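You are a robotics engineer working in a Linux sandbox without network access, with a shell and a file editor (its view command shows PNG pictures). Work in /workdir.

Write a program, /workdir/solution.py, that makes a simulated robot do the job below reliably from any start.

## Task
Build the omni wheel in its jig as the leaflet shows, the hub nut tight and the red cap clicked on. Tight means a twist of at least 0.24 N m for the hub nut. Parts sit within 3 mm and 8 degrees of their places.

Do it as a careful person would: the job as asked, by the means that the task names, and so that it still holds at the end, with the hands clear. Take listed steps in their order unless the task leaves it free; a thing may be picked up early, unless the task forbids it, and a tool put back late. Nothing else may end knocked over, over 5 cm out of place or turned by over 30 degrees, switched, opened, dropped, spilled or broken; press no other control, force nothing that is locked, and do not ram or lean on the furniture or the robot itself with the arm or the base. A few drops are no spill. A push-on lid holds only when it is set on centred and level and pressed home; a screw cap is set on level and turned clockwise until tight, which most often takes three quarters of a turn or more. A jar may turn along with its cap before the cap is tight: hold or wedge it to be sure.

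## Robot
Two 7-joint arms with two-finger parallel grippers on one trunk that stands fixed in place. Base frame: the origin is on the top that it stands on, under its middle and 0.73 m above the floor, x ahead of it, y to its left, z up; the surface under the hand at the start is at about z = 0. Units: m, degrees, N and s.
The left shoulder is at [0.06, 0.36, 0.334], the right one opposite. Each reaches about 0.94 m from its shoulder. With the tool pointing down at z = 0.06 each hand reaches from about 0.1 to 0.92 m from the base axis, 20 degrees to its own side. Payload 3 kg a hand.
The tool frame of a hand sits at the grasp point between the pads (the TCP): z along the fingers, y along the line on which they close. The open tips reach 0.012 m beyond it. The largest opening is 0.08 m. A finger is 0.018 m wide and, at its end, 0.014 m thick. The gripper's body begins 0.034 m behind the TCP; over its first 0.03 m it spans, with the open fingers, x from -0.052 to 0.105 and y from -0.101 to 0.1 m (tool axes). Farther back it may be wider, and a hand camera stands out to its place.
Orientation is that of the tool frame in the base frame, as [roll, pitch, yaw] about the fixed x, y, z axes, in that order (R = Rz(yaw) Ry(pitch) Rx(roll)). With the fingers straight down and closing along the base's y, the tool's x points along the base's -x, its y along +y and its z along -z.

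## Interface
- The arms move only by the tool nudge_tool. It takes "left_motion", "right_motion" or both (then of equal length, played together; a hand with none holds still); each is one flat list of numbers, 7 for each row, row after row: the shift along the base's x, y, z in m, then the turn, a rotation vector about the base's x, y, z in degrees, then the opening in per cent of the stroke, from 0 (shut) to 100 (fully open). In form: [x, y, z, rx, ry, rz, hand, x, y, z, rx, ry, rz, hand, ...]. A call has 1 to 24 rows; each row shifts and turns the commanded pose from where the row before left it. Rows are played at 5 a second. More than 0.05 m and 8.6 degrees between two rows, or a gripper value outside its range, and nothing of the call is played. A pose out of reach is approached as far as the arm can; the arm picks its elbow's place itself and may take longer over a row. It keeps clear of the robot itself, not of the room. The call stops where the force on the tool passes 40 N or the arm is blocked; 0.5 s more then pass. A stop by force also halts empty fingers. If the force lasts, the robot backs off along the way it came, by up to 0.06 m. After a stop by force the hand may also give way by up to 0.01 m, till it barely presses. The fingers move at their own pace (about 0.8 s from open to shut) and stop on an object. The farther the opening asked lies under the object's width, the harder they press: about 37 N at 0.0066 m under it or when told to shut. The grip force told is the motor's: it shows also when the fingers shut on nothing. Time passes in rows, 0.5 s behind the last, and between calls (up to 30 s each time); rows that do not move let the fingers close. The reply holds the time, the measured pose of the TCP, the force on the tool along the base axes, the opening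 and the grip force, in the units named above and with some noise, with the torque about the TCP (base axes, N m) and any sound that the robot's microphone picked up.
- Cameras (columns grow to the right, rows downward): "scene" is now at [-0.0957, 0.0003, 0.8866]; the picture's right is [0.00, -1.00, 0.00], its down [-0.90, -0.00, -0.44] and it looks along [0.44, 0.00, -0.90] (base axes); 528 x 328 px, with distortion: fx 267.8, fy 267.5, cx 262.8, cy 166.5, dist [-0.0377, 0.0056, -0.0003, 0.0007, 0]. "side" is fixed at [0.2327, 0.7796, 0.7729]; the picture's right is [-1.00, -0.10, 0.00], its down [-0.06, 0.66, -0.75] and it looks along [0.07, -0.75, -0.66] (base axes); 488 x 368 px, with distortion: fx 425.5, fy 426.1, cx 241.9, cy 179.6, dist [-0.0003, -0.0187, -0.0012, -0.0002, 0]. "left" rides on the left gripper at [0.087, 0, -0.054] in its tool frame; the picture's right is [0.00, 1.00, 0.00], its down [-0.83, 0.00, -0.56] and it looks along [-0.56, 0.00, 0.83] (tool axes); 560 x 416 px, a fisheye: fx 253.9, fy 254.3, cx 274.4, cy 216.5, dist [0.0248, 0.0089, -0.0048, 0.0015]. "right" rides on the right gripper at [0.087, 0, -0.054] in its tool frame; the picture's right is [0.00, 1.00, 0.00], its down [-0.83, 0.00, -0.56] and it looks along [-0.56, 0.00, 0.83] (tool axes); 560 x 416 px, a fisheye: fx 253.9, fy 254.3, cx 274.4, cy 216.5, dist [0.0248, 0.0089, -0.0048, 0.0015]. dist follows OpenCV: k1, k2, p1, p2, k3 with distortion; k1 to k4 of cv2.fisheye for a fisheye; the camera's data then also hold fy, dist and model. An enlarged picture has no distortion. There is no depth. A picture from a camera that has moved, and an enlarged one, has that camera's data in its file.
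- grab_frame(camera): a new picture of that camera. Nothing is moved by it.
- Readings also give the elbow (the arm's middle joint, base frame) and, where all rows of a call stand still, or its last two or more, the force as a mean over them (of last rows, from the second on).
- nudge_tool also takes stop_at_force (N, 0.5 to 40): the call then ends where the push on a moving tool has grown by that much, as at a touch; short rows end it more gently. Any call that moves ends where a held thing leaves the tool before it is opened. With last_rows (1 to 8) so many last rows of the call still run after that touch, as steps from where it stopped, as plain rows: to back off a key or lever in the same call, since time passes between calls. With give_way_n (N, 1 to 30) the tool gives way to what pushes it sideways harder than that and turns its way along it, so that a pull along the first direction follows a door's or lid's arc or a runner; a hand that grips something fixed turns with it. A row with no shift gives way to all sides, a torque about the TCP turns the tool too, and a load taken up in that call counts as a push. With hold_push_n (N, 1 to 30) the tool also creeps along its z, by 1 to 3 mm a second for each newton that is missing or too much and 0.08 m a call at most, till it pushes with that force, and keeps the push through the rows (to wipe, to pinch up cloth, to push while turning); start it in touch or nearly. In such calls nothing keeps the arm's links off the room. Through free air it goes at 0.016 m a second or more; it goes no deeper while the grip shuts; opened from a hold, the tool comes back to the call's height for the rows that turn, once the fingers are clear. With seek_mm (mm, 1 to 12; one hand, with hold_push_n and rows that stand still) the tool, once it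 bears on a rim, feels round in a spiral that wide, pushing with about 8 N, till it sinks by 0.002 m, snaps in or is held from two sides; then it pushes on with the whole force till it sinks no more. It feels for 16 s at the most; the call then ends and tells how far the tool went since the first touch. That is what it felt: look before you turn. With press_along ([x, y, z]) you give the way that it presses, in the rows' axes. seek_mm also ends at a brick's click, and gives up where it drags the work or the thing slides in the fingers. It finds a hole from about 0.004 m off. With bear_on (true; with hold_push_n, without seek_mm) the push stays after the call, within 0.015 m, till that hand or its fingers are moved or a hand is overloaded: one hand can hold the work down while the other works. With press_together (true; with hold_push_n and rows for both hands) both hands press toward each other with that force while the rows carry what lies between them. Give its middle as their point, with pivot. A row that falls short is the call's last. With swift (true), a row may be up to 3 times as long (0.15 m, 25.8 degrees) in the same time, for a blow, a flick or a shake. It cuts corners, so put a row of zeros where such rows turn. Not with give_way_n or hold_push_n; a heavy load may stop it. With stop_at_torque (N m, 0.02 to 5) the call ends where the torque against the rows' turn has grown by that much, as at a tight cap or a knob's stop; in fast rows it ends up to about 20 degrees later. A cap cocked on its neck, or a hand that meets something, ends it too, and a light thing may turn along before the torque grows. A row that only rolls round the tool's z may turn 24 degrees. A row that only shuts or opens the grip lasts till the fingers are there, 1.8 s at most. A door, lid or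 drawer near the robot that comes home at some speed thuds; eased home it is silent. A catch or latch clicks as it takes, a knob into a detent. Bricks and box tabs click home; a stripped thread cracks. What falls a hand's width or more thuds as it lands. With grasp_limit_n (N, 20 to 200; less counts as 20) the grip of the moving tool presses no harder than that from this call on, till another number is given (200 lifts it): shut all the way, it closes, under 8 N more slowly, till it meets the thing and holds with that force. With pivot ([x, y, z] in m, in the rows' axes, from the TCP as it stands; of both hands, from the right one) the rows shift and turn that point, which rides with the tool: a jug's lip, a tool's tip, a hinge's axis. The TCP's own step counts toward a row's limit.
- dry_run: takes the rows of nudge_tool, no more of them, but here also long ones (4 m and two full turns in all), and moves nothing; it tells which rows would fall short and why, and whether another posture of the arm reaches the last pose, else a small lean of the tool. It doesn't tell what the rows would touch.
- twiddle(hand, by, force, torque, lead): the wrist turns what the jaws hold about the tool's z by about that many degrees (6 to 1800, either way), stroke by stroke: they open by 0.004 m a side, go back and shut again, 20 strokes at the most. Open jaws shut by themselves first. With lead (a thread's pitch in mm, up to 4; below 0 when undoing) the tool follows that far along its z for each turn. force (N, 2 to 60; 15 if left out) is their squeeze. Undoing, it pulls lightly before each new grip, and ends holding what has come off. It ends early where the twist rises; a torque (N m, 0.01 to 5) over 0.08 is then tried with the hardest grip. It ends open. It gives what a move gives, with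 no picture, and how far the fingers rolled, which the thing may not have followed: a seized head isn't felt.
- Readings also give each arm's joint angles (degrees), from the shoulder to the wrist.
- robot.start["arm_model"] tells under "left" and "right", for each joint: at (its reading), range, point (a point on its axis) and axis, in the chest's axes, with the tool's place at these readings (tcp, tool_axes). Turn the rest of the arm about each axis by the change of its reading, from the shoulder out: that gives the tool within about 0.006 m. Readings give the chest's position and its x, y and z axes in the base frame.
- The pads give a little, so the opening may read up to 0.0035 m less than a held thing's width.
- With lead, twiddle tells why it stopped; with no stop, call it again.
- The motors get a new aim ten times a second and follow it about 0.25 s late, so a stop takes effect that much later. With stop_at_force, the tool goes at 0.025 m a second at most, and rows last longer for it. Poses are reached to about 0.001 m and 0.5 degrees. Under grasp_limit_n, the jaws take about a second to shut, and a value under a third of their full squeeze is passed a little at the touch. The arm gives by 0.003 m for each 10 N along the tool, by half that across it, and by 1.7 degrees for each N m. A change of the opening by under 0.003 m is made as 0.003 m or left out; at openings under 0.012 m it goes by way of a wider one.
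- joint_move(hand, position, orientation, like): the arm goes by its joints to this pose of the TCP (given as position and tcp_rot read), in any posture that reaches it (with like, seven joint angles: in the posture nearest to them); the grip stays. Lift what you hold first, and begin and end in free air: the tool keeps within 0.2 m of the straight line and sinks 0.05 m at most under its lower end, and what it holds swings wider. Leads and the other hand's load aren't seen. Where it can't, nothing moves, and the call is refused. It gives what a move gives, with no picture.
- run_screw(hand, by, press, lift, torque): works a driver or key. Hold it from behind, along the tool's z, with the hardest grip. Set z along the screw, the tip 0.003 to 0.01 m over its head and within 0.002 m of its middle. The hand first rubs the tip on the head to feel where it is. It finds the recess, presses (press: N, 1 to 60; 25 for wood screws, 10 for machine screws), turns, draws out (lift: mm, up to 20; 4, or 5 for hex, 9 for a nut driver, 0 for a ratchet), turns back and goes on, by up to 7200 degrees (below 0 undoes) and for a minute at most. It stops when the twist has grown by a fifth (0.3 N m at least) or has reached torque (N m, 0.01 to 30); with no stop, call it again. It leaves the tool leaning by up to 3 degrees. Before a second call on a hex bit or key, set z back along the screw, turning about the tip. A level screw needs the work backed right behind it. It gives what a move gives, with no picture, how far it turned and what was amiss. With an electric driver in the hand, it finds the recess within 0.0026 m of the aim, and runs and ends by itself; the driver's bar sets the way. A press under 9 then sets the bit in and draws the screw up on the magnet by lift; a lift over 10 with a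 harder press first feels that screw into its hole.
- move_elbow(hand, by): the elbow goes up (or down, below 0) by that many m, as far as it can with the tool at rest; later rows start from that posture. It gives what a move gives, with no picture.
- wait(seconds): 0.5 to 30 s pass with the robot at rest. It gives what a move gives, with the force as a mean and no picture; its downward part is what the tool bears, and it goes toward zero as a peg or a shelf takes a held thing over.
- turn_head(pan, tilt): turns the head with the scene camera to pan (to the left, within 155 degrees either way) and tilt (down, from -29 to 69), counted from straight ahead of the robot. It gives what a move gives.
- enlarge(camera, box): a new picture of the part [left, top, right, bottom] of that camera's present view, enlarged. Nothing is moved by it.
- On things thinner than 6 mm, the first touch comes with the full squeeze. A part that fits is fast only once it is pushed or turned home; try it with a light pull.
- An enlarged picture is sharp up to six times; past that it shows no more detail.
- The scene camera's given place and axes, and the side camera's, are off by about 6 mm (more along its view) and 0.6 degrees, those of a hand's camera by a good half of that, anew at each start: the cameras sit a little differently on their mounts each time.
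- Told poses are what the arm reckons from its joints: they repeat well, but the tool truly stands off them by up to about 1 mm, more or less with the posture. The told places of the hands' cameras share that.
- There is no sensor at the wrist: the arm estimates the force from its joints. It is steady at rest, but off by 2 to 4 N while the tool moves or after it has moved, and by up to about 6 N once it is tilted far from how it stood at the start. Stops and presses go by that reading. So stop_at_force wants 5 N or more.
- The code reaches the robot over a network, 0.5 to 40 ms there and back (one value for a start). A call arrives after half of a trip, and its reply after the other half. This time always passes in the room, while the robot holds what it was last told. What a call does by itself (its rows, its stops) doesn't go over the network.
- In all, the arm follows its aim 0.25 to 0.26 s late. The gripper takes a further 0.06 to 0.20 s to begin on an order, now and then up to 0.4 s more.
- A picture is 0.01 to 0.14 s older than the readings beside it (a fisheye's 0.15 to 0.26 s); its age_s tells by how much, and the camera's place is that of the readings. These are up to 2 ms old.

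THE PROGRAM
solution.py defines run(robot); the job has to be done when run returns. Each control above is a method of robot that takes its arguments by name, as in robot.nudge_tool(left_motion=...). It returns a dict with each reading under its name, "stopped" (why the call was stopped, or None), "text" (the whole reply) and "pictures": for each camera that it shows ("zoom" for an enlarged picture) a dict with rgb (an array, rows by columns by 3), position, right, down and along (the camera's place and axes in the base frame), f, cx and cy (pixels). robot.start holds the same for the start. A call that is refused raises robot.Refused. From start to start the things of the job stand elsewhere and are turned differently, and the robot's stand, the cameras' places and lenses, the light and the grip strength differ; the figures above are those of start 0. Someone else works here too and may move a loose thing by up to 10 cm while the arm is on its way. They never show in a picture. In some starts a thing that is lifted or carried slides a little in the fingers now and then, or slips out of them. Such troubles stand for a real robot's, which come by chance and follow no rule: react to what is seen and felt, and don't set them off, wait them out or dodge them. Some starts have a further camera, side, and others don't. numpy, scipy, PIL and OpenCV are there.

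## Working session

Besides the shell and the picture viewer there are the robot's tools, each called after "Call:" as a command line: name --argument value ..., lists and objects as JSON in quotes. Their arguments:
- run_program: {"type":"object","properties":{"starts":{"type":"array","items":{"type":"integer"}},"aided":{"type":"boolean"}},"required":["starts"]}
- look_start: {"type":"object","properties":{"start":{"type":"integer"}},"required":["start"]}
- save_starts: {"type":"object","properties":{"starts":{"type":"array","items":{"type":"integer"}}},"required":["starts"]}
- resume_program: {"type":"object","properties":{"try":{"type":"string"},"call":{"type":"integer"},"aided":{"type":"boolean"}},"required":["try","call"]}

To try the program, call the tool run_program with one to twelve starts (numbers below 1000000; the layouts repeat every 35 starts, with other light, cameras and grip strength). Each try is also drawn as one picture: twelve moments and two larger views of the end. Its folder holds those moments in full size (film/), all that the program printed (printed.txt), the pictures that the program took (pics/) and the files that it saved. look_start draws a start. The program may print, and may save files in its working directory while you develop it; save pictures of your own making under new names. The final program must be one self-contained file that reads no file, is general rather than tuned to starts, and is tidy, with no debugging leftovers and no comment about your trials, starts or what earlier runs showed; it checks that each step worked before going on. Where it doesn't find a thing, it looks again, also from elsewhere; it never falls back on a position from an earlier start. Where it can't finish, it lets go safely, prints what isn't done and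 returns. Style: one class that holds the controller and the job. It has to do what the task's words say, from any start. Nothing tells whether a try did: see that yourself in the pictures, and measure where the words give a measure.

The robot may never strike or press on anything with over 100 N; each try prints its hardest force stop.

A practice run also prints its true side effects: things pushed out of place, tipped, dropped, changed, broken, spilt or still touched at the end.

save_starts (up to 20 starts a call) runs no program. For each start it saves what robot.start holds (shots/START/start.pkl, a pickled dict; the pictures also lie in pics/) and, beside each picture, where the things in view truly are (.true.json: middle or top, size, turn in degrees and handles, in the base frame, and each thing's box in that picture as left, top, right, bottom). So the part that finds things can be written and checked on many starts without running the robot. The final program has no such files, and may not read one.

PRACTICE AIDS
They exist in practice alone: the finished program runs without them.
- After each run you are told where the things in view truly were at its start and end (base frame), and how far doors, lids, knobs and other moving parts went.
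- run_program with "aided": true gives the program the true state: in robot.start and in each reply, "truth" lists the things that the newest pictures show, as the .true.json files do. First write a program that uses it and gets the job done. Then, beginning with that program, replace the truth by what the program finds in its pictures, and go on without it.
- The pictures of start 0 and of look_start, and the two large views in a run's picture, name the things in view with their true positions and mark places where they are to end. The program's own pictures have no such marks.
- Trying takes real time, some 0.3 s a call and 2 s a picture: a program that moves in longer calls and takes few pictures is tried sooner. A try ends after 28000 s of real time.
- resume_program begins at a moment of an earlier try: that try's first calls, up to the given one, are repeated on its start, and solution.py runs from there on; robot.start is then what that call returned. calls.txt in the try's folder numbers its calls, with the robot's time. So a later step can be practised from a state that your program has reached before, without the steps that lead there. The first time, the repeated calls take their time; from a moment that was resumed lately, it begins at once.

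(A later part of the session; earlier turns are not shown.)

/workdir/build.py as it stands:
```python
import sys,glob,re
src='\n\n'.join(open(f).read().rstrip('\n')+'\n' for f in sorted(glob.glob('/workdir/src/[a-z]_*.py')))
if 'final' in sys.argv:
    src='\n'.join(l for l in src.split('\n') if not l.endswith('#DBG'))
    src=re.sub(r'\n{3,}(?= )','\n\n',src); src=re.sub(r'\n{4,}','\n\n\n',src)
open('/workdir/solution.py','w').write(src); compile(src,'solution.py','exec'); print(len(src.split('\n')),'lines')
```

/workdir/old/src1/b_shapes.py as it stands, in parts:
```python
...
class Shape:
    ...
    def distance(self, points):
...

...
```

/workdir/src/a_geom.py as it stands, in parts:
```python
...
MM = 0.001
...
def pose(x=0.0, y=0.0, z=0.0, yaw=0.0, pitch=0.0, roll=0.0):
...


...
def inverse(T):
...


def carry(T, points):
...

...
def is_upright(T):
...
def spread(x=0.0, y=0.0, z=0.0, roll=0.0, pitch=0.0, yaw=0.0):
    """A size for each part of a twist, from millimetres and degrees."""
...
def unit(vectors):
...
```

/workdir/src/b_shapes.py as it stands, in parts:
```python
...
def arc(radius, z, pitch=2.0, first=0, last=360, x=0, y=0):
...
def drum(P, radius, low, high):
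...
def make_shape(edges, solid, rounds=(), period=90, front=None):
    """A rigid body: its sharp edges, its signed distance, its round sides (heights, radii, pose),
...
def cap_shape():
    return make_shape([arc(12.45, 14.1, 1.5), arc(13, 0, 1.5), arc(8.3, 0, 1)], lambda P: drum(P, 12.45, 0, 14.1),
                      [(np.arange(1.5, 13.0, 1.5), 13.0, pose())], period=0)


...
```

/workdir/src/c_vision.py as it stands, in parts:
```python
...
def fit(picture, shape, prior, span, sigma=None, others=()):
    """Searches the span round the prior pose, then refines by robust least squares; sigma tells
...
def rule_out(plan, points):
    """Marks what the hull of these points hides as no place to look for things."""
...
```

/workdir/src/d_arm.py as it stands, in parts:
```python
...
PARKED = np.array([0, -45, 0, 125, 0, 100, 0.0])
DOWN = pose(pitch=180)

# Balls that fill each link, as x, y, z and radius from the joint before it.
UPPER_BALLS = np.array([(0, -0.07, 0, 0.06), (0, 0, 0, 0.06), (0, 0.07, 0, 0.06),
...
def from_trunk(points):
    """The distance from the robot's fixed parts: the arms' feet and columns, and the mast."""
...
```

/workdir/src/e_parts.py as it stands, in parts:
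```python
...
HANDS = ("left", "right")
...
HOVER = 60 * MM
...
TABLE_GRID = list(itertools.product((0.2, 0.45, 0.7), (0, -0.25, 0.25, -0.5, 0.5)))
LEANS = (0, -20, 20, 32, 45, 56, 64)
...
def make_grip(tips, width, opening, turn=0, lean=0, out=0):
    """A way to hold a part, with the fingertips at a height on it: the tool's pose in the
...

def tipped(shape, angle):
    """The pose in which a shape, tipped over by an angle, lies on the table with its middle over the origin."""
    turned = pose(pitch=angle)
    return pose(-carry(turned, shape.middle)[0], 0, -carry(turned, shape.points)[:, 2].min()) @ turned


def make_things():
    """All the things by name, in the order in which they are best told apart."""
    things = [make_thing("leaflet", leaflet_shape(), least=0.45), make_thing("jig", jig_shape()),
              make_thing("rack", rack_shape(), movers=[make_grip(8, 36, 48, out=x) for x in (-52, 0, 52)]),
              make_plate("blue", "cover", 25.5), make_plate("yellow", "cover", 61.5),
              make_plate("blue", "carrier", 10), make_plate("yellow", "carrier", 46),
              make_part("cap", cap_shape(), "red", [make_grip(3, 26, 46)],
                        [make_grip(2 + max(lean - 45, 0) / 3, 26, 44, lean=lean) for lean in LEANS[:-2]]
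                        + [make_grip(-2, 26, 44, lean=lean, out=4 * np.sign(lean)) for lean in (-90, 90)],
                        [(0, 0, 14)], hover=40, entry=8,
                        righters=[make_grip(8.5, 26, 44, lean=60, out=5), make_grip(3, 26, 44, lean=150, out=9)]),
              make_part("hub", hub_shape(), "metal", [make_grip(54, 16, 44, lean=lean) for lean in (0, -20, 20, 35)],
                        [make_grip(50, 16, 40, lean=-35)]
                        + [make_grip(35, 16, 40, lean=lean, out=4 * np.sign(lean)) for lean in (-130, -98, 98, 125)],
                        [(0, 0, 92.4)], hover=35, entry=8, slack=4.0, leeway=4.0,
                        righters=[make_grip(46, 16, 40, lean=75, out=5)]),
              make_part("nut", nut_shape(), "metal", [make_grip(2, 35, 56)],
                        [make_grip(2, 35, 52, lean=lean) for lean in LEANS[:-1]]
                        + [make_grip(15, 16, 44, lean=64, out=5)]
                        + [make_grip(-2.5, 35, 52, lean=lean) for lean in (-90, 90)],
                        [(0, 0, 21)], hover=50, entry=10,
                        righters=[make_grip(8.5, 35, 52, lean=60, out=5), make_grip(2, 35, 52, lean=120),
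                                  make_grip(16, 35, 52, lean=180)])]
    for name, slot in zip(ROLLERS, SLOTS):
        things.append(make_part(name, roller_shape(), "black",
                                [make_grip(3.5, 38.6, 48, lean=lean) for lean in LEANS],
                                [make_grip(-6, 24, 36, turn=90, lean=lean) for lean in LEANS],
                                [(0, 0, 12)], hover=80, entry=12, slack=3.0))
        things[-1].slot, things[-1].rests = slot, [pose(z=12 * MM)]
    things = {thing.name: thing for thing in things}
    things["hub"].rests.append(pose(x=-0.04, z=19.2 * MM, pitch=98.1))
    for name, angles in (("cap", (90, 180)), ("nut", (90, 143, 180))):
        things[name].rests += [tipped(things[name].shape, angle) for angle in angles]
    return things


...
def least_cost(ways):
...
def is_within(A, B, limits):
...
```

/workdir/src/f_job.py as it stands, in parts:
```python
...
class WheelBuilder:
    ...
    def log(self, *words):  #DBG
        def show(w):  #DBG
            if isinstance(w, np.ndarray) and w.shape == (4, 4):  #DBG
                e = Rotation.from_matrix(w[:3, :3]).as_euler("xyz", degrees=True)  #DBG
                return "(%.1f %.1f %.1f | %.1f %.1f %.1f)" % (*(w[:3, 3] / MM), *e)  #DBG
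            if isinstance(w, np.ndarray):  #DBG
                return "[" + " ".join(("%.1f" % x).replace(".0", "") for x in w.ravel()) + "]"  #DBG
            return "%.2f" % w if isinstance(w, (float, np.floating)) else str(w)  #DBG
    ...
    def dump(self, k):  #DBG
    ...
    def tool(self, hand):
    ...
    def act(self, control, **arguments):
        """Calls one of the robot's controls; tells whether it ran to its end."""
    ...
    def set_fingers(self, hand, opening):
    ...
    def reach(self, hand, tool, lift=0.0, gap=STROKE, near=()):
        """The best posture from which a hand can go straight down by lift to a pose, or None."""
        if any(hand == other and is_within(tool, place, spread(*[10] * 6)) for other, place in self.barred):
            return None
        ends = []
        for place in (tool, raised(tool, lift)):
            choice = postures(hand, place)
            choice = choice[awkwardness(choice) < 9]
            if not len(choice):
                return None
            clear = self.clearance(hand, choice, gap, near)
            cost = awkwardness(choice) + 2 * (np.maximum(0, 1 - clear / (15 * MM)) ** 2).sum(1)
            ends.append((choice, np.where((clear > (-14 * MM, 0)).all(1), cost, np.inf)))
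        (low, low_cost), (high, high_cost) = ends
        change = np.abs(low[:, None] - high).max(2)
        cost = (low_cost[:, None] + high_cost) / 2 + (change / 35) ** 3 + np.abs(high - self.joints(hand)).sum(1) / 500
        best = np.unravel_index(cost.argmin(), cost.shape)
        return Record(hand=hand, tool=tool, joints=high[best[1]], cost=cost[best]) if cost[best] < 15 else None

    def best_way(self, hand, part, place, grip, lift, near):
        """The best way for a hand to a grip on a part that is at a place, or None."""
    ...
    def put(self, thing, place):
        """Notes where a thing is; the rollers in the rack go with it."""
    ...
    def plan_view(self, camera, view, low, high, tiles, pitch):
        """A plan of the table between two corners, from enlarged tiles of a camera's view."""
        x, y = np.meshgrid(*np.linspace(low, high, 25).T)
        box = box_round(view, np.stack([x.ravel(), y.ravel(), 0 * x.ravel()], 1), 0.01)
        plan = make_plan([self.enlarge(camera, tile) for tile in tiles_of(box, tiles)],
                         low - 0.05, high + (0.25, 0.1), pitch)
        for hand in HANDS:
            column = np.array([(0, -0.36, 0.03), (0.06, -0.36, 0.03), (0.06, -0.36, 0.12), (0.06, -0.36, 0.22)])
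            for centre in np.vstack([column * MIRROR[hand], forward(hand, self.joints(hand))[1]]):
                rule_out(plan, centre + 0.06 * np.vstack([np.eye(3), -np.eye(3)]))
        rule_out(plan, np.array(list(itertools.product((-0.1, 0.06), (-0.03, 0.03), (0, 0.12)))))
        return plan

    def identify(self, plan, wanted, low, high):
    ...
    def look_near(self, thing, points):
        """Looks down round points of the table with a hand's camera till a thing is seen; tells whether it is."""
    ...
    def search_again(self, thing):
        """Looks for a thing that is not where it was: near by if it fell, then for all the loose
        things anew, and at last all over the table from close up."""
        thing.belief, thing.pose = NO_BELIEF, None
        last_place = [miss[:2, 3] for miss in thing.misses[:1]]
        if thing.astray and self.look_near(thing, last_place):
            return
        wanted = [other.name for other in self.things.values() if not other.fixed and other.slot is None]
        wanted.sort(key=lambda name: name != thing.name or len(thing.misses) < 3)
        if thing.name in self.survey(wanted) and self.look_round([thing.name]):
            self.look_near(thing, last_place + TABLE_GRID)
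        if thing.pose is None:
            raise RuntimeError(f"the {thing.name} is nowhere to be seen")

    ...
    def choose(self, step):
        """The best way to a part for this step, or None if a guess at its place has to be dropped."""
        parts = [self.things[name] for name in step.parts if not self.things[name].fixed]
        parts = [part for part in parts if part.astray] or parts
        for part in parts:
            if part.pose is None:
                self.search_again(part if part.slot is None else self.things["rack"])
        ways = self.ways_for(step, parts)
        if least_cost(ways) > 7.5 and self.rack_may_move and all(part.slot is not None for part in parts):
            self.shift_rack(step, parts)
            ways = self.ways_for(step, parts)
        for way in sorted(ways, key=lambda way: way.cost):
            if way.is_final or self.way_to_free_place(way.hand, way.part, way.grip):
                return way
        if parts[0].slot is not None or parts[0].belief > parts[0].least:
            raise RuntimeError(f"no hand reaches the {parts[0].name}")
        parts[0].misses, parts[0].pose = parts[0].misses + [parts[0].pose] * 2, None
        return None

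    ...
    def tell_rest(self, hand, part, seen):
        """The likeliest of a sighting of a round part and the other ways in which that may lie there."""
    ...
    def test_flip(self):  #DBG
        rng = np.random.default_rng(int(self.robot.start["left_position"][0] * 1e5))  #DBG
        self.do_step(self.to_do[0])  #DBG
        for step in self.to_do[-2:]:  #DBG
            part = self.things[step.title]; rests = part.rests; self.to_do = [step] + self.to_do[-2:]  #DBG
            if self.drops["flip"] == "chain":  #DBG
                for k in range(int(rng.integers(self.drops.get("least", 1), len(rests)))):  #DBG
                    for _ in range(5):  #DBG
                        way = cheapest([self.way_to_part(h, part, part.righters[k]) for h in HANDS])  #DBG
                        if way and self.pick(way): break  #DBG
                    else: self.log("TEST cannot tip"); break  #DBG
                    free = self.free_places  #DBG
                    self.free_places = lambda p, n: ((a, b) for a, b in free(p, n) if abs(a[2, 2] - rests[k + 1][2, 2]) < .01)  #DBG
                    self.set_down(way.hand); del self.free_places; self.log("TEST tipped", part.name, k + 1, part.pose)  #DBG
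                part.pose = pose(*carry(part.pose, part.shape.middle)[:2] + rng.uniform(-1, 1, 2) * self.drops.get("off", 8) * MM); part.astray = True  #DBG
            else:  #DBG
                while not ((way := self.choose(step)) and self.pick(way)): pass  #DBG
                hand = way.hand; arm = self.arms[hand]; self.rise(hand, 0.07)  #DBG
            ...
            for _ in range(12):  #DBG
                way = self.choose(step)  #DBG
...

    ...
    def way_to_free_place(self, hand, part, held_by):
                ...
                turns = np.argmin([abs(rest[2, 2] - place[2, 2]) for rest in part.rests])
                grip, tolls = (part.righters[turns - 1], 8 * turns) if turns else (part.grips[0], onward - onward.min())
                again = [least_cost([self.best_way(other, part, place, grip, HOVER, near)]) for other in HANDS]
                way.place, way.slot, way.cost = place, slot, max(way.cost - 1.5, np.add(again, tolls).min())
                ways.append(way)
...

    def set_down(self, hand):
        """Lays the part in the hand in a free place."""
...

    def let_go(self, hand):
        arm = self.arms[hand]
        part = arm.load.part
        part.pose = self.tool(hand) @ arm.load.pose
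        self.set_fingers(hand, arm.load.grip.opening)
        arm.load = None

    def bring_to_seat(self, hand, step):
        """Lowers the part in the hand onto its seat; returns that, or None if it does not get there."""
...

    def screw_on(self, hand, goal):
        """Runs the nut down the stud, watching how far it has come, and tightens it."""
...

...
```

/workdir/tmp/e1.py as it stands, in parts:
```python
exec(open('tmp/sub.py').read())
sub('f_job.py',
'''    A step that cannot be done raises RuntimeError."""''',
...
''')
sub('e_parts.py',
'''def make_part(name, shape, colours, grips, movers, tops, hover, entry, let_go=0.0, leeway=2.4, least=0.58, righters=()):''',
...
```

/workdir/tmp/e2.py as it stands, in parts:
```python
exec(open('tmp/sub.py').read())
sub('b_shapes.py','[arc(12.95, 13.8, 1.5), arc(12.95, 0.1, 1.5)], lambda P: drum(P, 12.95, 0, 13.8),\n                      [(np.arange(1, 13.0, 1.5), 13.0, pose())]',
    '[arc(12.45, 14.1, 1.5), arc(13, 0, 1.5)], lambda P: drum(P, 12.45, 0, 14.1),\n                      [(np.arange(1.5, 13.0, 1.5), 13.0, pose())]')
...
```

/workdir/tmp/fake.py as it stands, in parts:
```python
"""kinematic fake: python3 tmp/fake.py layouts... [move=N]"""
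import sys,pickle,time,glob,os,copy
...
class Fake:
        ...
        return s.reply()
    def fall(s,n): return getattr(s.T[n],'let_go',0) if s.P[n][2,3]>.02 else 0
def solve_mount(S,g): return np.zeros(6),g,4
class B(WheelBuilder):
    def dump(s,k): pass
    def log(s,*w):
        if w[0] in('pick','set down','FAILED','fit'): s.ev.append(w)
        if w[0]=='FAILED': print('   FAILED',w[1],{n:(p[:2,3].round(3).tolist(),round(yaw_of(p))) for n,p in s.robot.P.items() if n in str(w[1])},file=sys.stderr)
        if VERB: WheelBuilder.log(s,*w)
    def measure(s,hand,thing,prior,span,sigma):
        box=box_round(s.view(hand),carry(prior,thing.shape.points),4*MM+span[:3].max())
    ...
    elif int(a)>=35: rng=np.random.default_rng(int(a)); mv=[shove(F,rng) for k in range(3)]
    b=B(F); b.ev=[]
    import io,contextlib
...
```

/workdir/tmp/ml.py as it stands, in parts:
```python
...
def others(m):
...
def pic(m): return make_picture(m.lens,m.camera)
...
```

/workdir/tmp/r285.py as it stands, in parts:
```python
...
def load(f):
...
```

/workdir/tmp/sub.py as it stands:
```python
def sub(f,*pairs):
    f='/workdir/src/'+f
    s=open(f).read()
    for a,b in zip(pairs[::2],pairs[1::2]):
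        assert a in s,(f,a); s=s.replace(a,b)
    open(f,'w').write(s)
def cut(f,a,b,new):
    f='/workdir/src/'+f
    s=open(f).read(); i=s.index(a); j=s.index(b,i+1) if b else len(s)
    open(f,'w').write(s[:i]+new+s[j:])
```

View /workdir/tmp/a.png

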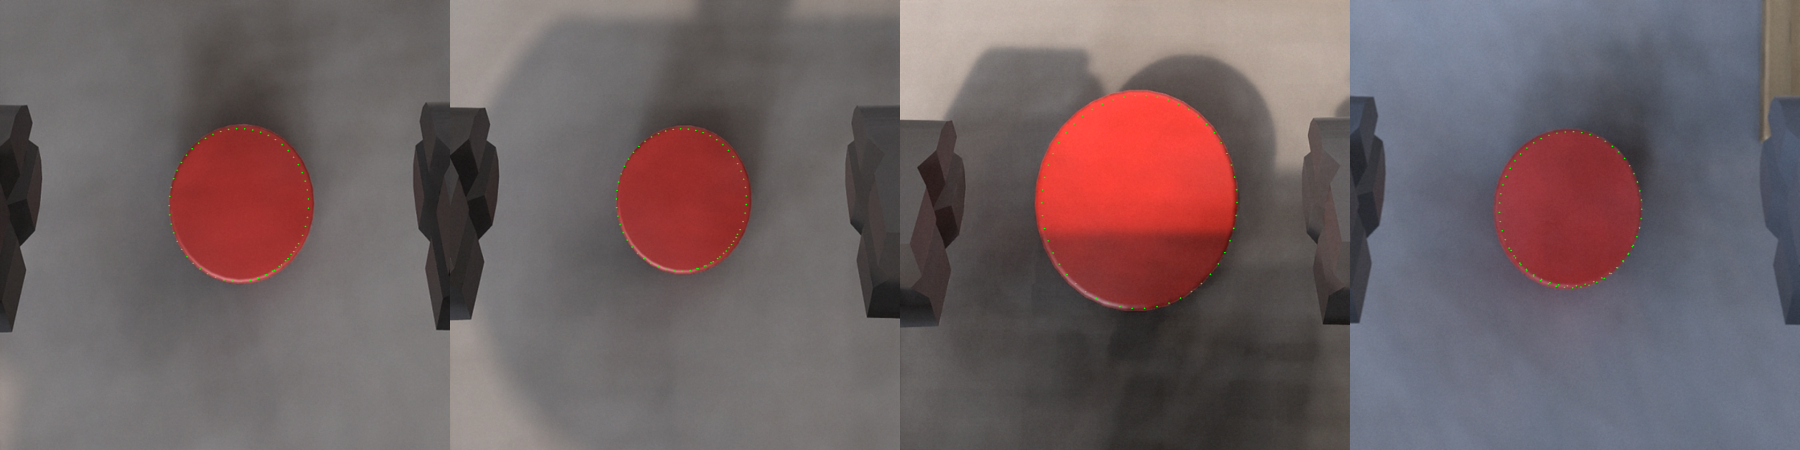

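```bash
cd /workdir && cat > tmp/c2.py <<'E'
exec(open('tmp/ml.py').read())
M=[]
for f in sorted(glob.glob('runs/03[268]_*/v*_cap.jpg')):
    d,b=f.rsplit('/',1); m=Record(**pickle.load(open(d+'/m'+b[1:4]+'.pkl','rb'))); m.file=f
    if m.score>.38: M.append(m)
print(len(M)); P=[pic(m) for m in M]; O=[others(m) for m in M]
steep=np.array([abs(unit(m.camera[:3,3]-m.pose[:3,3])@m.pose[:3,2])>.95 for m in M]); print(steep.sum())
for r,z in ((12.45,14.1),(12.65,13.9),(12.8,13.8),(12.9,13.5)):
    sh=make_shape([arc(r,z,1.5),arc(13,0,1.5),arc(8.3,0,1)],lambda P:drum(P,r,0,z),[(np.arange(1.5,13.0,1.5),13.0,pose())],period=0)
    F=[fit(p,sh,m.pose,spread(1,1),m.sigma*np.r_[1,1,1,1,1,0],o) for m,p,o in zip(M,P,O)]
    s=np.array([f.score for f in F]); d=np.array([(f.pose[:3,3]-m.pose[:3,3])/MM for f,m in zip(F,M)])
    print(r,z,'steep',s[steep].round(2),'other',np.percentile(s[~steep],[0,5,25,50]).round(2),np.abs(d[~steep]).mean(0).round(2),d[~steep].mean(0).round(2))
E
OMP_NUM_THREADS=1 timeout 500 python3 tmp/c2.py
```

```text
136
17
12.45 14.1 steep [0.5  0.45 0.43 0.89 0.94 0.93 0.91 0.46 0.46 0.51 0.54 0.62 0.51 0.87
 0.91 0.91 0.87] other [0.57 0.61 0.69 0.74] [0.02 0.02 0.04] [-0.01  0.    0.02]
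12.65 13.9 steep [0.65 0.67 0.57 0.94 0.94 0.97 0.97 0.53 0.56 0.66 0.58 0.58 0.67 0.91
 0.93 0.96 0.96] other [0.57 0.62 0.66 0.7 ] [0.15 0.12 0.17] [-0.1   0.    0.12]
12.8 13.8 steep [0.72 0.76 0.72 0.55 0.52 0.42 0.97 0.75 0.74 0.76 0.87 0.89 0.87 0.52
 0.4  0.84 0.97] other [0.57 0.6  0.66 0.69] [0.1  0.09 0.14] [-0.03 -0.03 -0.01]
12.9 13.5 steep [0.89 0.9  0.78 0.52 0.49 0.6  0.46 0.91 0.9  0.89 0.92 0.91 0.87 0.54
 0.38 0.48 0.43] other [0.44 0.56 0.64 0.69] [0.17 0.15 0.28] [-0.11  0.06  0.27]
```

```bash
cd /workdir && cat > tmp/e9.py <<'E'
exec(open('tmp/sub.py').read())
sub('b_shapes.py','[arc(12.45, 14.1, 1.5), arc(13, 0, 1.5), arc(8.3, 0, 1)], lambda P: drum(P, 12.45, 0, 14.1),','[arc(12.65, 13.9, 1.5), arc(13, 0, 1.5), arc(8.3, 0, 1)], lambda P: drum(P, 12.65, 0, 13.9),')
sub('f_job.py','''                grip, tolls = (part.righters[turns - 1], 8 * turns) if turns else (part.grips[0], onward - onward.min())
                again = [least_cost([self.best_way(other, part, place, grip, HOVER, near)]) for other in HANDS]
                way.place, way.slot, way.cost = place, slot, max(way.cost - 1.5, np.add(again, tolls).min())''',
'''                grip, tolls = (part.righters[turns - 1], 0) if turns else (part.grips[0], onward - onward.min())
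                again = [least_cost([self.best_way(other, part, place, grip, HOVER, near)]) for other in HANDS]
                way.cost = max(way.cost - 1.5, np.add(again, tolls).min()) + 8 * turns
                way.place, way.slot = place, slot''',
'''        part.pose = self.tool(hand) @ arm.load.pose
        self.set_fingers(hand, arm.load.grip.opening)''','''        part.pose = self.tool(hand) @ arm.load.pose
        if not is_upright(part.pose):
            self.set_fingers(hand, arm.load.grip.width + 2 * MM)
            self.act("wait", seconds=2)
        self.set_fingers(hand, arm.load.grip.opening)''',
'''    def let_go(self, hand):
''','''    def let_go(self, hand):
        """Opens the fingers; a part that could roll away first comes to rest between them."""
''',
'''        if parts[0].slot is not None or parts[0].belief > parts[0].least:''','''        if parts[0].slot is not None or parts[0].belief > parts[0].least and not parts[0].astray:''',
'''        rule_out(plan, np.array(list(itertools.product((-0.1, 0.06), (-0.03, 0.03), (0, 0.12)))))
''','''        rule_out(plan, np.array(list(itertools.product((-0.1, 0.06), (-0.03, 0.03), (0, 0.12)))))
        rule_out(plan, arc(65, 0)[:, :3] * MM)
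''')
s=open('tmp/fake.py').read()
s=s.replace("    def screw_on(","    def tell_rest(s,hand,part,seen): return seen\n    def look_near(s,t,p): s.put(t,s.robot.P[t.name]); t.belief=1; return True\n    def screw_on(")
s=s.replace("    b=B(F); b.ev=[]","""    if 'flip' in sys.argv:
        rng=np.random.default_rng(int(a))
        for n in ('nut','cap'):
            for k in range(500):
                p=pose(*(F.P[n][:2,3]+rng.uniform(0,1)*(F.P['jig'][:2,3]-F.P[n][:2,3])+rng.normal(0,.04,2)),0,rng.uniform(0,360))@F.T[n].rests[rng.integers(1,len(F.T[n].rests))]; pts=carry(p,F.T[n].shape.points)
                if from_trunk(pts).min()>0 and all(F.T[m].shape.distance(carry(inverse(q),pts)).min()>.002 for m,q in F.P.items() if m in('jig','rack','leaflet','nut') and m!=n): break
            F.later=getattr(F,'later',{}); F.later[n]=p
        mv=[(n,p[:2,3].round(2).tolist(),p[2,2].round(1).item()) for n,p in F.later.items()]
    b=B(F); b.ev=[]""")
s=s.replace("    def dump(s,k): pass","""    def dump(s,k):
        if k==0 and hasattr(s.robot,'later'):
            for st in s.to_do[:-2]:
                t=next(s.things[n] for n in st.parts if not s.things[n].fixed); t.pose=s.robot.P[t.name]=s.things[st.base].pose@st.seat; t.fixed=True; t.slot=None
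            del s.to_do[:-2]
            for n,p in s.robot.later.items(): s.robot.P[n]=p; s.things[n].pose=p; s.things[n].astray=True""")
s=s.replace("def fall(s,n): return getattr(s.T[n],'let_go',0) if s.P[n][2,3]>.02 else 0","def fall(s,n): return getattr(s.T[n],'let_go',0) if s.P[n][2,3]>.022 else min(0,carry(s.P[n],s.T[n].shape.points)[:,2].min())")
open('tmp/fake.py','w').write(s)
E
python3 tmp/e9.py; python3 build.py; mv tmp/drop.json tmp/drop_off.json; export OMP_NUM_THREADS=1; (timeout 550 python3 tmp/fake.py flip 0 1 2 3 4 5 6 7 > tmp/f0.txt 2>&1 &  timeout 550 python3 tmp/fake.py flip 8 9 10 11 12 13 14 15 > tmp/f1.txt 2>&1; wait); cat tmp/f0.txt tmp/f1.txt | cut -c1-420
```

```text
1846 lines
   FAILED all tries with the nut failed {'nut': ([0.366, -0.107], 6)}
0 46s cpu27 Setback: all tries with the nut failed.
Not done: nut, cap. [('nut', [0.37, -0.11], 0.0), ('cap', [0.33, -0.1], 0.0)] [] []
1 164s cpu54 The wheel is built; the nut bore a twist of 1.00 N m. [('nut', [0.18, -0.04], 0.0), ('cap', [0.45, -0.26], 0.0)] [('p', 'nut', 'r', 10.2), ('s', 'nut', '', 8.7), ('p', 'nut', 'l', 10.7), ('s', 'nut', '', 0.6), ('p', 'cap', 'l', 8.9), ('s', 'cap', '', 0.8)] []
2 199s cpu88 The wheel is built; the nut bore a twist of 1.00 N m. [('nut', [0.56, 0.05], -0.8), ('cap', [0.28, -0.14], 0.0)] [('p', 'nut', 'r', 12.1), ('s', 'nut', '', 8.6), ('p', 'nut', 'r', 10.9), ('s', 'nut', '', 0.4), ('p', 'cap', 'r', 11.5), ('s', 'cap', '', 9.2), ('p', 'cap', 'l', 11.2), ('s', 'cap', '', 0.4)] []
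3 207s cpu104 The wheel is built; the nut bore a twist of 1.00 N m. [('nut', [0.07, -0.2], 0.0), ('cap', [0.45, -0.37], -1.0)] [('p', 'nut', 'l', 17.5), ('s', 'nut', '', 9.2), ('p', 'nut', 'r', 10.9), ('s', 'nut', '', 0.5), ('p', 'cap', 'r', 13.6), ('s', 'cap', '', 9.2), ('p', 'cap', 'l', 11.2), ('s', 'cap', '', 1.0)] ['jump29@[ 0.32 -0.09  0.11]']
4 205s cpu140 The wheel is built; the nut bore a twist of 1.00 N m. [('nut', [0.18, -0.15], -0.8), ('cap', [0.38, -0.24], -1.0)] [('p', 'nut', 'r', 17.2), ('s', 'nut', '', 16.9), ('p', 'nut', 'l', 12.5), ('s', 'nut', '', 8.8), ('p', 'nut', 'l', 12.9), ('s', 'nut', '', 0.4), ('p', 'cap', 'l', 13.8), ('s', 'cap', '', 10.7), ('p', 'cap', 'l', 11.2), ('s', 'cap', '', 0.3)] []
5 149s cpu55 The wheel is built; the nut bore a twist of 1.00 N m. [('nut', [0.37, -0.22], 0.0), ('cap', [0.32, -0.1], 0.0)] [('p', 'nut', 'r', 8.8), ('s', 'nut', '', 0.3), ('p', 'cap', 'r', 10.1), ('s', 'cap', '', 9.0), ('p', 'cap', 'r', 11.1), ('s', 'cap', '', 0.2)] []
   FAILED all tries with the nut failed {'nut': ([0.388, -0.067], -113)}
8 41s cpu25 Setback: all tries with the nut failed.
Not done: nut, cap. [('nut', [0.39, -0.07], -0.8), ('cap', [0.31, -0.13], 0.0)] [] []
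9 190s cpu104 The wheel is built; the nut bore a twist of 1.00 N m. [('nut', [0.35, 0.01], -0.8), ('cap', [0.41, -0.01], -1.0)] [('p', 'nut', 'l', 10.8), ('s', 'nut', '', 8.7), ('p', 'nut', 'l', 10.9), ('s', 'nut', '', 0.4), ('p', 'cap', 'l', 14.2), ('s', 'cap', '', 9.0), ('p', 'cap', 'r', 11.0), ('s', 'cap', '', 0.2)] []
   FAILED all tries with the nut failed {'nut': ([0.214, 0.001], 127)}
10 47s cpu24 Setback: all tries with the nut failed.
Not done: nut, cap. [('nut', [0.21, 0.0], -0.8), ('cap', [0.45, -0.15], -1.0)] [] []
   FAILED all tries with the cap failed {'cap': ([0.561, -0.013], -34)}
11 134s cpu77 Setback: all tries with the cap failed.
Not done: cap. [('nut', [0.22, -0.1], -0.8), ('cap', [0.56, -0.01], 0.0)] [('p', 'nut', 'l', 16.0), ('s', 'nut', '', 17.0), ('p', 'nut', 'l', 13.0), ('s', 'nut', '', 8.7), ('p', 'nut', 'l', 12.8), ('s', 'nut', '', 2.5)] []
   FAILED all tries with the nut failed {'nut': ([0.327, -0.018], -115)}
12 48s cpu16 Setback: all tries with the nut failed.
Not done: nut, cap. [('nut', [0.33, -0.02], -0.8), ('cap', [0.34, -0.03], 0.0)] [] []
   FAILED all tries with the cap failed {'cap': ([0.504, -0.216], -169)}
13 95s cpu56 Setback: all tries with the cap failed.
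Not done: cap. [('nut', [0.24, -0.08], 0.0), ('cap', [0.5, -0.22], -1.0)] [('p', 'nut', 'r', 10.7), ('s', 'nut', '', 0.7)] []
   FAILED all tries with the nut failed {'nut': ([0.425, -0.095], 130)}
14 48s cpu19 Setback: all tries with the nut failed.
Not done: nut, cap. [('nut', [0.42, -0.1], -0.8), ('cap', [0.57, 0.03], -1.0)] [] []
   FAILED all tries with the nut failed {'nut': ([0.491, -0.015], -15)}
15 48s cpu21 Setback: all tries with the nut failed.
Not done: nut, cap. [('nut', [0.49, -0.02], -0.8), ('cap', [0.53, -0.24], -1.0)] [] []
```

```bash
cd /workdir && cat > tmp/e9.py <<'E'
exec(open('tmp/sub.py').read())
sub('e_parts.py','''                        [make_grip(2 + max(lean - 45, 0) / 3, 26, 44, lean=lean) for lean in LEANS[:-2]]
                        + [make_grip(-2, 26, 44, lean=lean, out=4 * np.sign(lean)) for lean in (-90, 90)],
                        [(0, 0, 14)], hover=40, entry=8,
''','''                        [make_grip(2, 26, 44, lean=lean) for lean in LEANS[:-2]], [(0, 0, 14)], hover=40, entry=8,
''',
'''                        + [make_grip(15, 16, 44, lean=64, out=5)]
                        + [make_grip(-2.5, 35, 52, lean=lean) for lean in (-90, 90)],
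                        [(0, 0, 21)], hover=50, entry=10,
''','''                        + [make_grip(15, 16, 44, lean=64, out=5)], [(0, 0, 21)], hover=50, entry=10,
''',
'''    for name, angles in (("cap", (90, 180)), ("nut", (90, 143, 180))):
        things[name].rests += [tipped(things[name].shape, angle) for angle in angles]
''','''    add_tipped_rests(things["cap"], (90, 180), 26, 14)
    add_tipped_rests(things["nut"], (90, 143, 180), 35, 21)
''')
cut('e_parts.py','def tipped(','def make_things','''def add_tipped_rests(part, angles, width, length):
    """Adds the rests of a round part that has tipped over by these angles, and movers to fetch it from them."""
    for angle in angles:
        turned = pose(pitch=angle)
        rest = pose(-carry(turned, part.shape.middle)[0], 0, -carry(turned, part.shape.points)[:, 2].min()) @ turned
        part.rests.append(rest)
        for turn, lean in itertools.product({90: (0, 90, 180, 270), 180: [0]}.get(angle, (0, 180)), LEANS[:-2]):
            across = length if turn % 180 else width
            grip = make_grip(3, across, across + 18, turn, lean)
            grip.pose, grip.cost = inverse(rest) @ grip.pose, grip.cost + angle / 20
            part.movers.append(grip)


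''')
sub('f_job.py','''        if any(hand == other and is_within(tool, place, spread(*[10] * 6)) for other, place in self.barred):
            return None
''','''        if any(hand == other and is_within(tool, place, spread(*[10] * 6)) for other, place in self.barred):
            return None
        if tool[2, 2] > -0.1 or carry(tool, FINGERTIPS)[:, 2].min() < -1.5 * MM:
            return None
''')
sub('d_arm.py','''DOWN = pose(pitch=180)
''','''DOWN = pose(pitch=180)
FINGERTIPS = np.array([(-9, 0, 12), (9, 0, 12)]) * MM
''')
E
python3 tmp/e9.py; python3 build.py;  export OMP_NUM_THREADS=1; (timeout 570 python3 tmp/fake.py flip 0 8 10 11 1 2 > tmp/f0.txt 2>&1 &  timeout 570 python3 tmp/fake.py flip 12 13 14 15 3 4 > tmp/f1.txt 2>&1; wait); cat tmp/f0.txt tmp/f1.txt | cut -c1-420
```

```text
1852 lines
0 180s cpu27 The wheel is built; the nut bore a twist of 1.00 N m. [('nut', [0.37, -0.11], 0.0), ('cap', [0.33, -0.1], 0.0)] [('p', 'nut', 'r', 10.3), ('s', 'nut', '', 8.7), ('p', 'nut', 'r', 10.6), ('s', 'nut', '', 0.4), ('p', 'cap', 'l', 11.7), ('s', 'cap', '', 8.7), ('p', 'cap', 'l', 10.9), ('s', 'cap', '', 0.5)] []
   FAILED all tries with the nut failed {'nut': ([0.388, -0.067], -113)}
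8 41s cpu45 Setback: all tries with the nut failed.
Not done: nut, cap. [('nut', [0.39, -0.07], -0.8), ('cap', [0.31, -0.13], 0.0)] [] []
   FAILED all tries with the nut failed {'nut': ([0.214, 0.001], 127)}
10 47s cpu47 Setback: all tries with the nut failed.
Not done: nut, cap. [('nut', [0.21, 0.0], -0.8), ('cap', [0.45, -0.15], -1.0)] [] []
11 192s cpu47 The wheel is built; the nut bore a twist of 1.00 N m. [('nut', [0.22, -0.1], -0.8), ('cap', [0.56, -0.01], 0.0)] [('p', 'nut', 'l', 12.6), ('s', 'nut', '', 9.2), ('p', 'nut', 'r', 11.2), ('s', 'nut', '', 0.4), ('p', 'cap', 'r', 11.7), ('s', 'cap', '', 9.0), ('p', 'cap', 'l', 11.0), ('s', 'cap', '', 2.3)] []
1 164s cpu19 The wheel is built; the nut bore a twist of 1.00 N m. [('nut', [0.18, -0.04], 0.0), ('cap', [0.45, -0.26], 0.0)] [('p', 'nut', 'l', 10.3), ('s', 'nut', '', 8.4), ('p', 'nut', 'l', 10.5), ('s', 'nut', '', 0.5), ('p', 'cap', 'l', 8.9), ('s', 'cap', '', 0.8)] []
2 185s cpu42 The wheel is built; the nut bore a twist of 1.00 N m. [('nut', [0.56, 0.05], -0.8), ('cap', [0.28, -0.14], 0.0)] [('p', 'nut', 'r', 12.1), ('s', 'nut', '', 8.6), ('p', 'nut', 'r', 10.9), ('s', 'nut', '', 0.4), ('p', 'cap', 'l', 11.2), ('s', 'cap', '', 8.9), ('p', 'cap', 'l', 10.8), ('s', 'cap', '', 0.4)] []
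   FAILED all tries with the nut failed {'nut': ([0.327, -0.018], -115)}
12 48s cpu33 Setback: all tries with the nut failed.
Not done: nut, cap. [('nut', [0.33, -0.02], -0.8), ('cap', [0.34, -0.03], 0.0)] [] []
13 222s cpu147 The wheel is built; the nut bore a twist of 1.00 N m. [('nut', [0.24, -0.08], 0.0), ('cap', [0.5, -0.22], -1.0)] [('p', 'nut', 'l', 10.6), ('s', 'nut', '', 8.9), ('p', 'nut', 'r', 10.9), ('s', 'nut', '', 0.3), ('p', 'cap', 'r', 16.2), ('s', 'cap', '', 17.1), ('p', 'cap', 'r', 15.0), ('s', 'cap', '', 9.5), ('p', 'cap', 'r', 13.9), ('s', 'cap', '', 8.9), ('p', 'cap', 'r', 14.7), ('s', 'cap', '', 0.2)] []
   FAILED all tries with the nut failed {'nut': ([0.425, -0.095], 130)}
14 48s cpu44 Setback: all tries with the nut failed.
Not done: nut, cap. [('nut', [0.42, -0.1], -0.8), ('cap', [0.57, 0.03], -1.0)] [] []
15 207s cpu114 The wheel is built; the nut bore a twist of 1.00 N m. [('nut', [0.49, -0.02], -0.8), ('cap', [0.53, -0.24], -1.0)] [('p', 'nut', 'l', 14.3), ('s', 'nut', '', 9.3), ('p', 'nut', 'r', 11.3), ('s', 'nut', '', 0.5), ('p', 'cap', 'l', 14.1), ('s', 'cap', '', 10.3), ('p', 'cap', 'r', 11.8), ('s', 'cap', '', 0.6)] []
3 203s cpu84 The wheel is built; the nut bore a twist of 1.00 N m. [('nut', [0.07, -0.2], 0.0), ('cap', [0.45, -0.37], -1.0)] [('p', 'nut', 'l', 14.8), ('s', 'nut', '', 8.9), ('p', 'nut', 'r', 10.9), ('s', 'nut', '', 0.4), ('p', 'cap', 'r', 13.6), ('s', 'cap', '', 9.1), ('p', 'cap', 'l', 11.1), ('s', 'cap', '', 0.9)] ['jump29@[ 0.32 -0.09  0.11]']
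```

```bash
cd /workdir && cat > tmp/e9.py <<'E'
exec(open('tmp/sub.py').read())
sub('f_job.py','''            self.look_near(thing, last_place + TABLE_GRID)''','''            self.look_near(thing, last_place + TABLE_GRID * (len(thing.misses) < 6))''',
'''                    self.set_down(way.hand); del self.free_places;''','''                    keep = part.righters; part.righters = keep[1:] + keep[-1:]; self.set_down(way.hand); part.righters = keep; del self.free_places;''',
'''            if self.drops["flip"] == "chain":  #DBG''','''            if self.drops["flip"] == "chain" or self.drops["flip"] == "mix" and part.name == "cap" and rng.uniform() < .6:  #DBG''',
'''self.drops.get("least", 1), len(rests)''','''self.drops.get("least", 1), len(rests)''',
'''                e = Rotation.from_matrix(w[:3, :3])''','''                import warnings; warnings.simplefilter("ignore")  #DBG
                e = Rotation.from_matrix(w[:3, :3])''')
E
python3 tmp/e9.py; python3 build.py; echo '{"flip":"mix","least":2,"height":0.13}' > tmp/drop.json
```

```text
1853 lines
```

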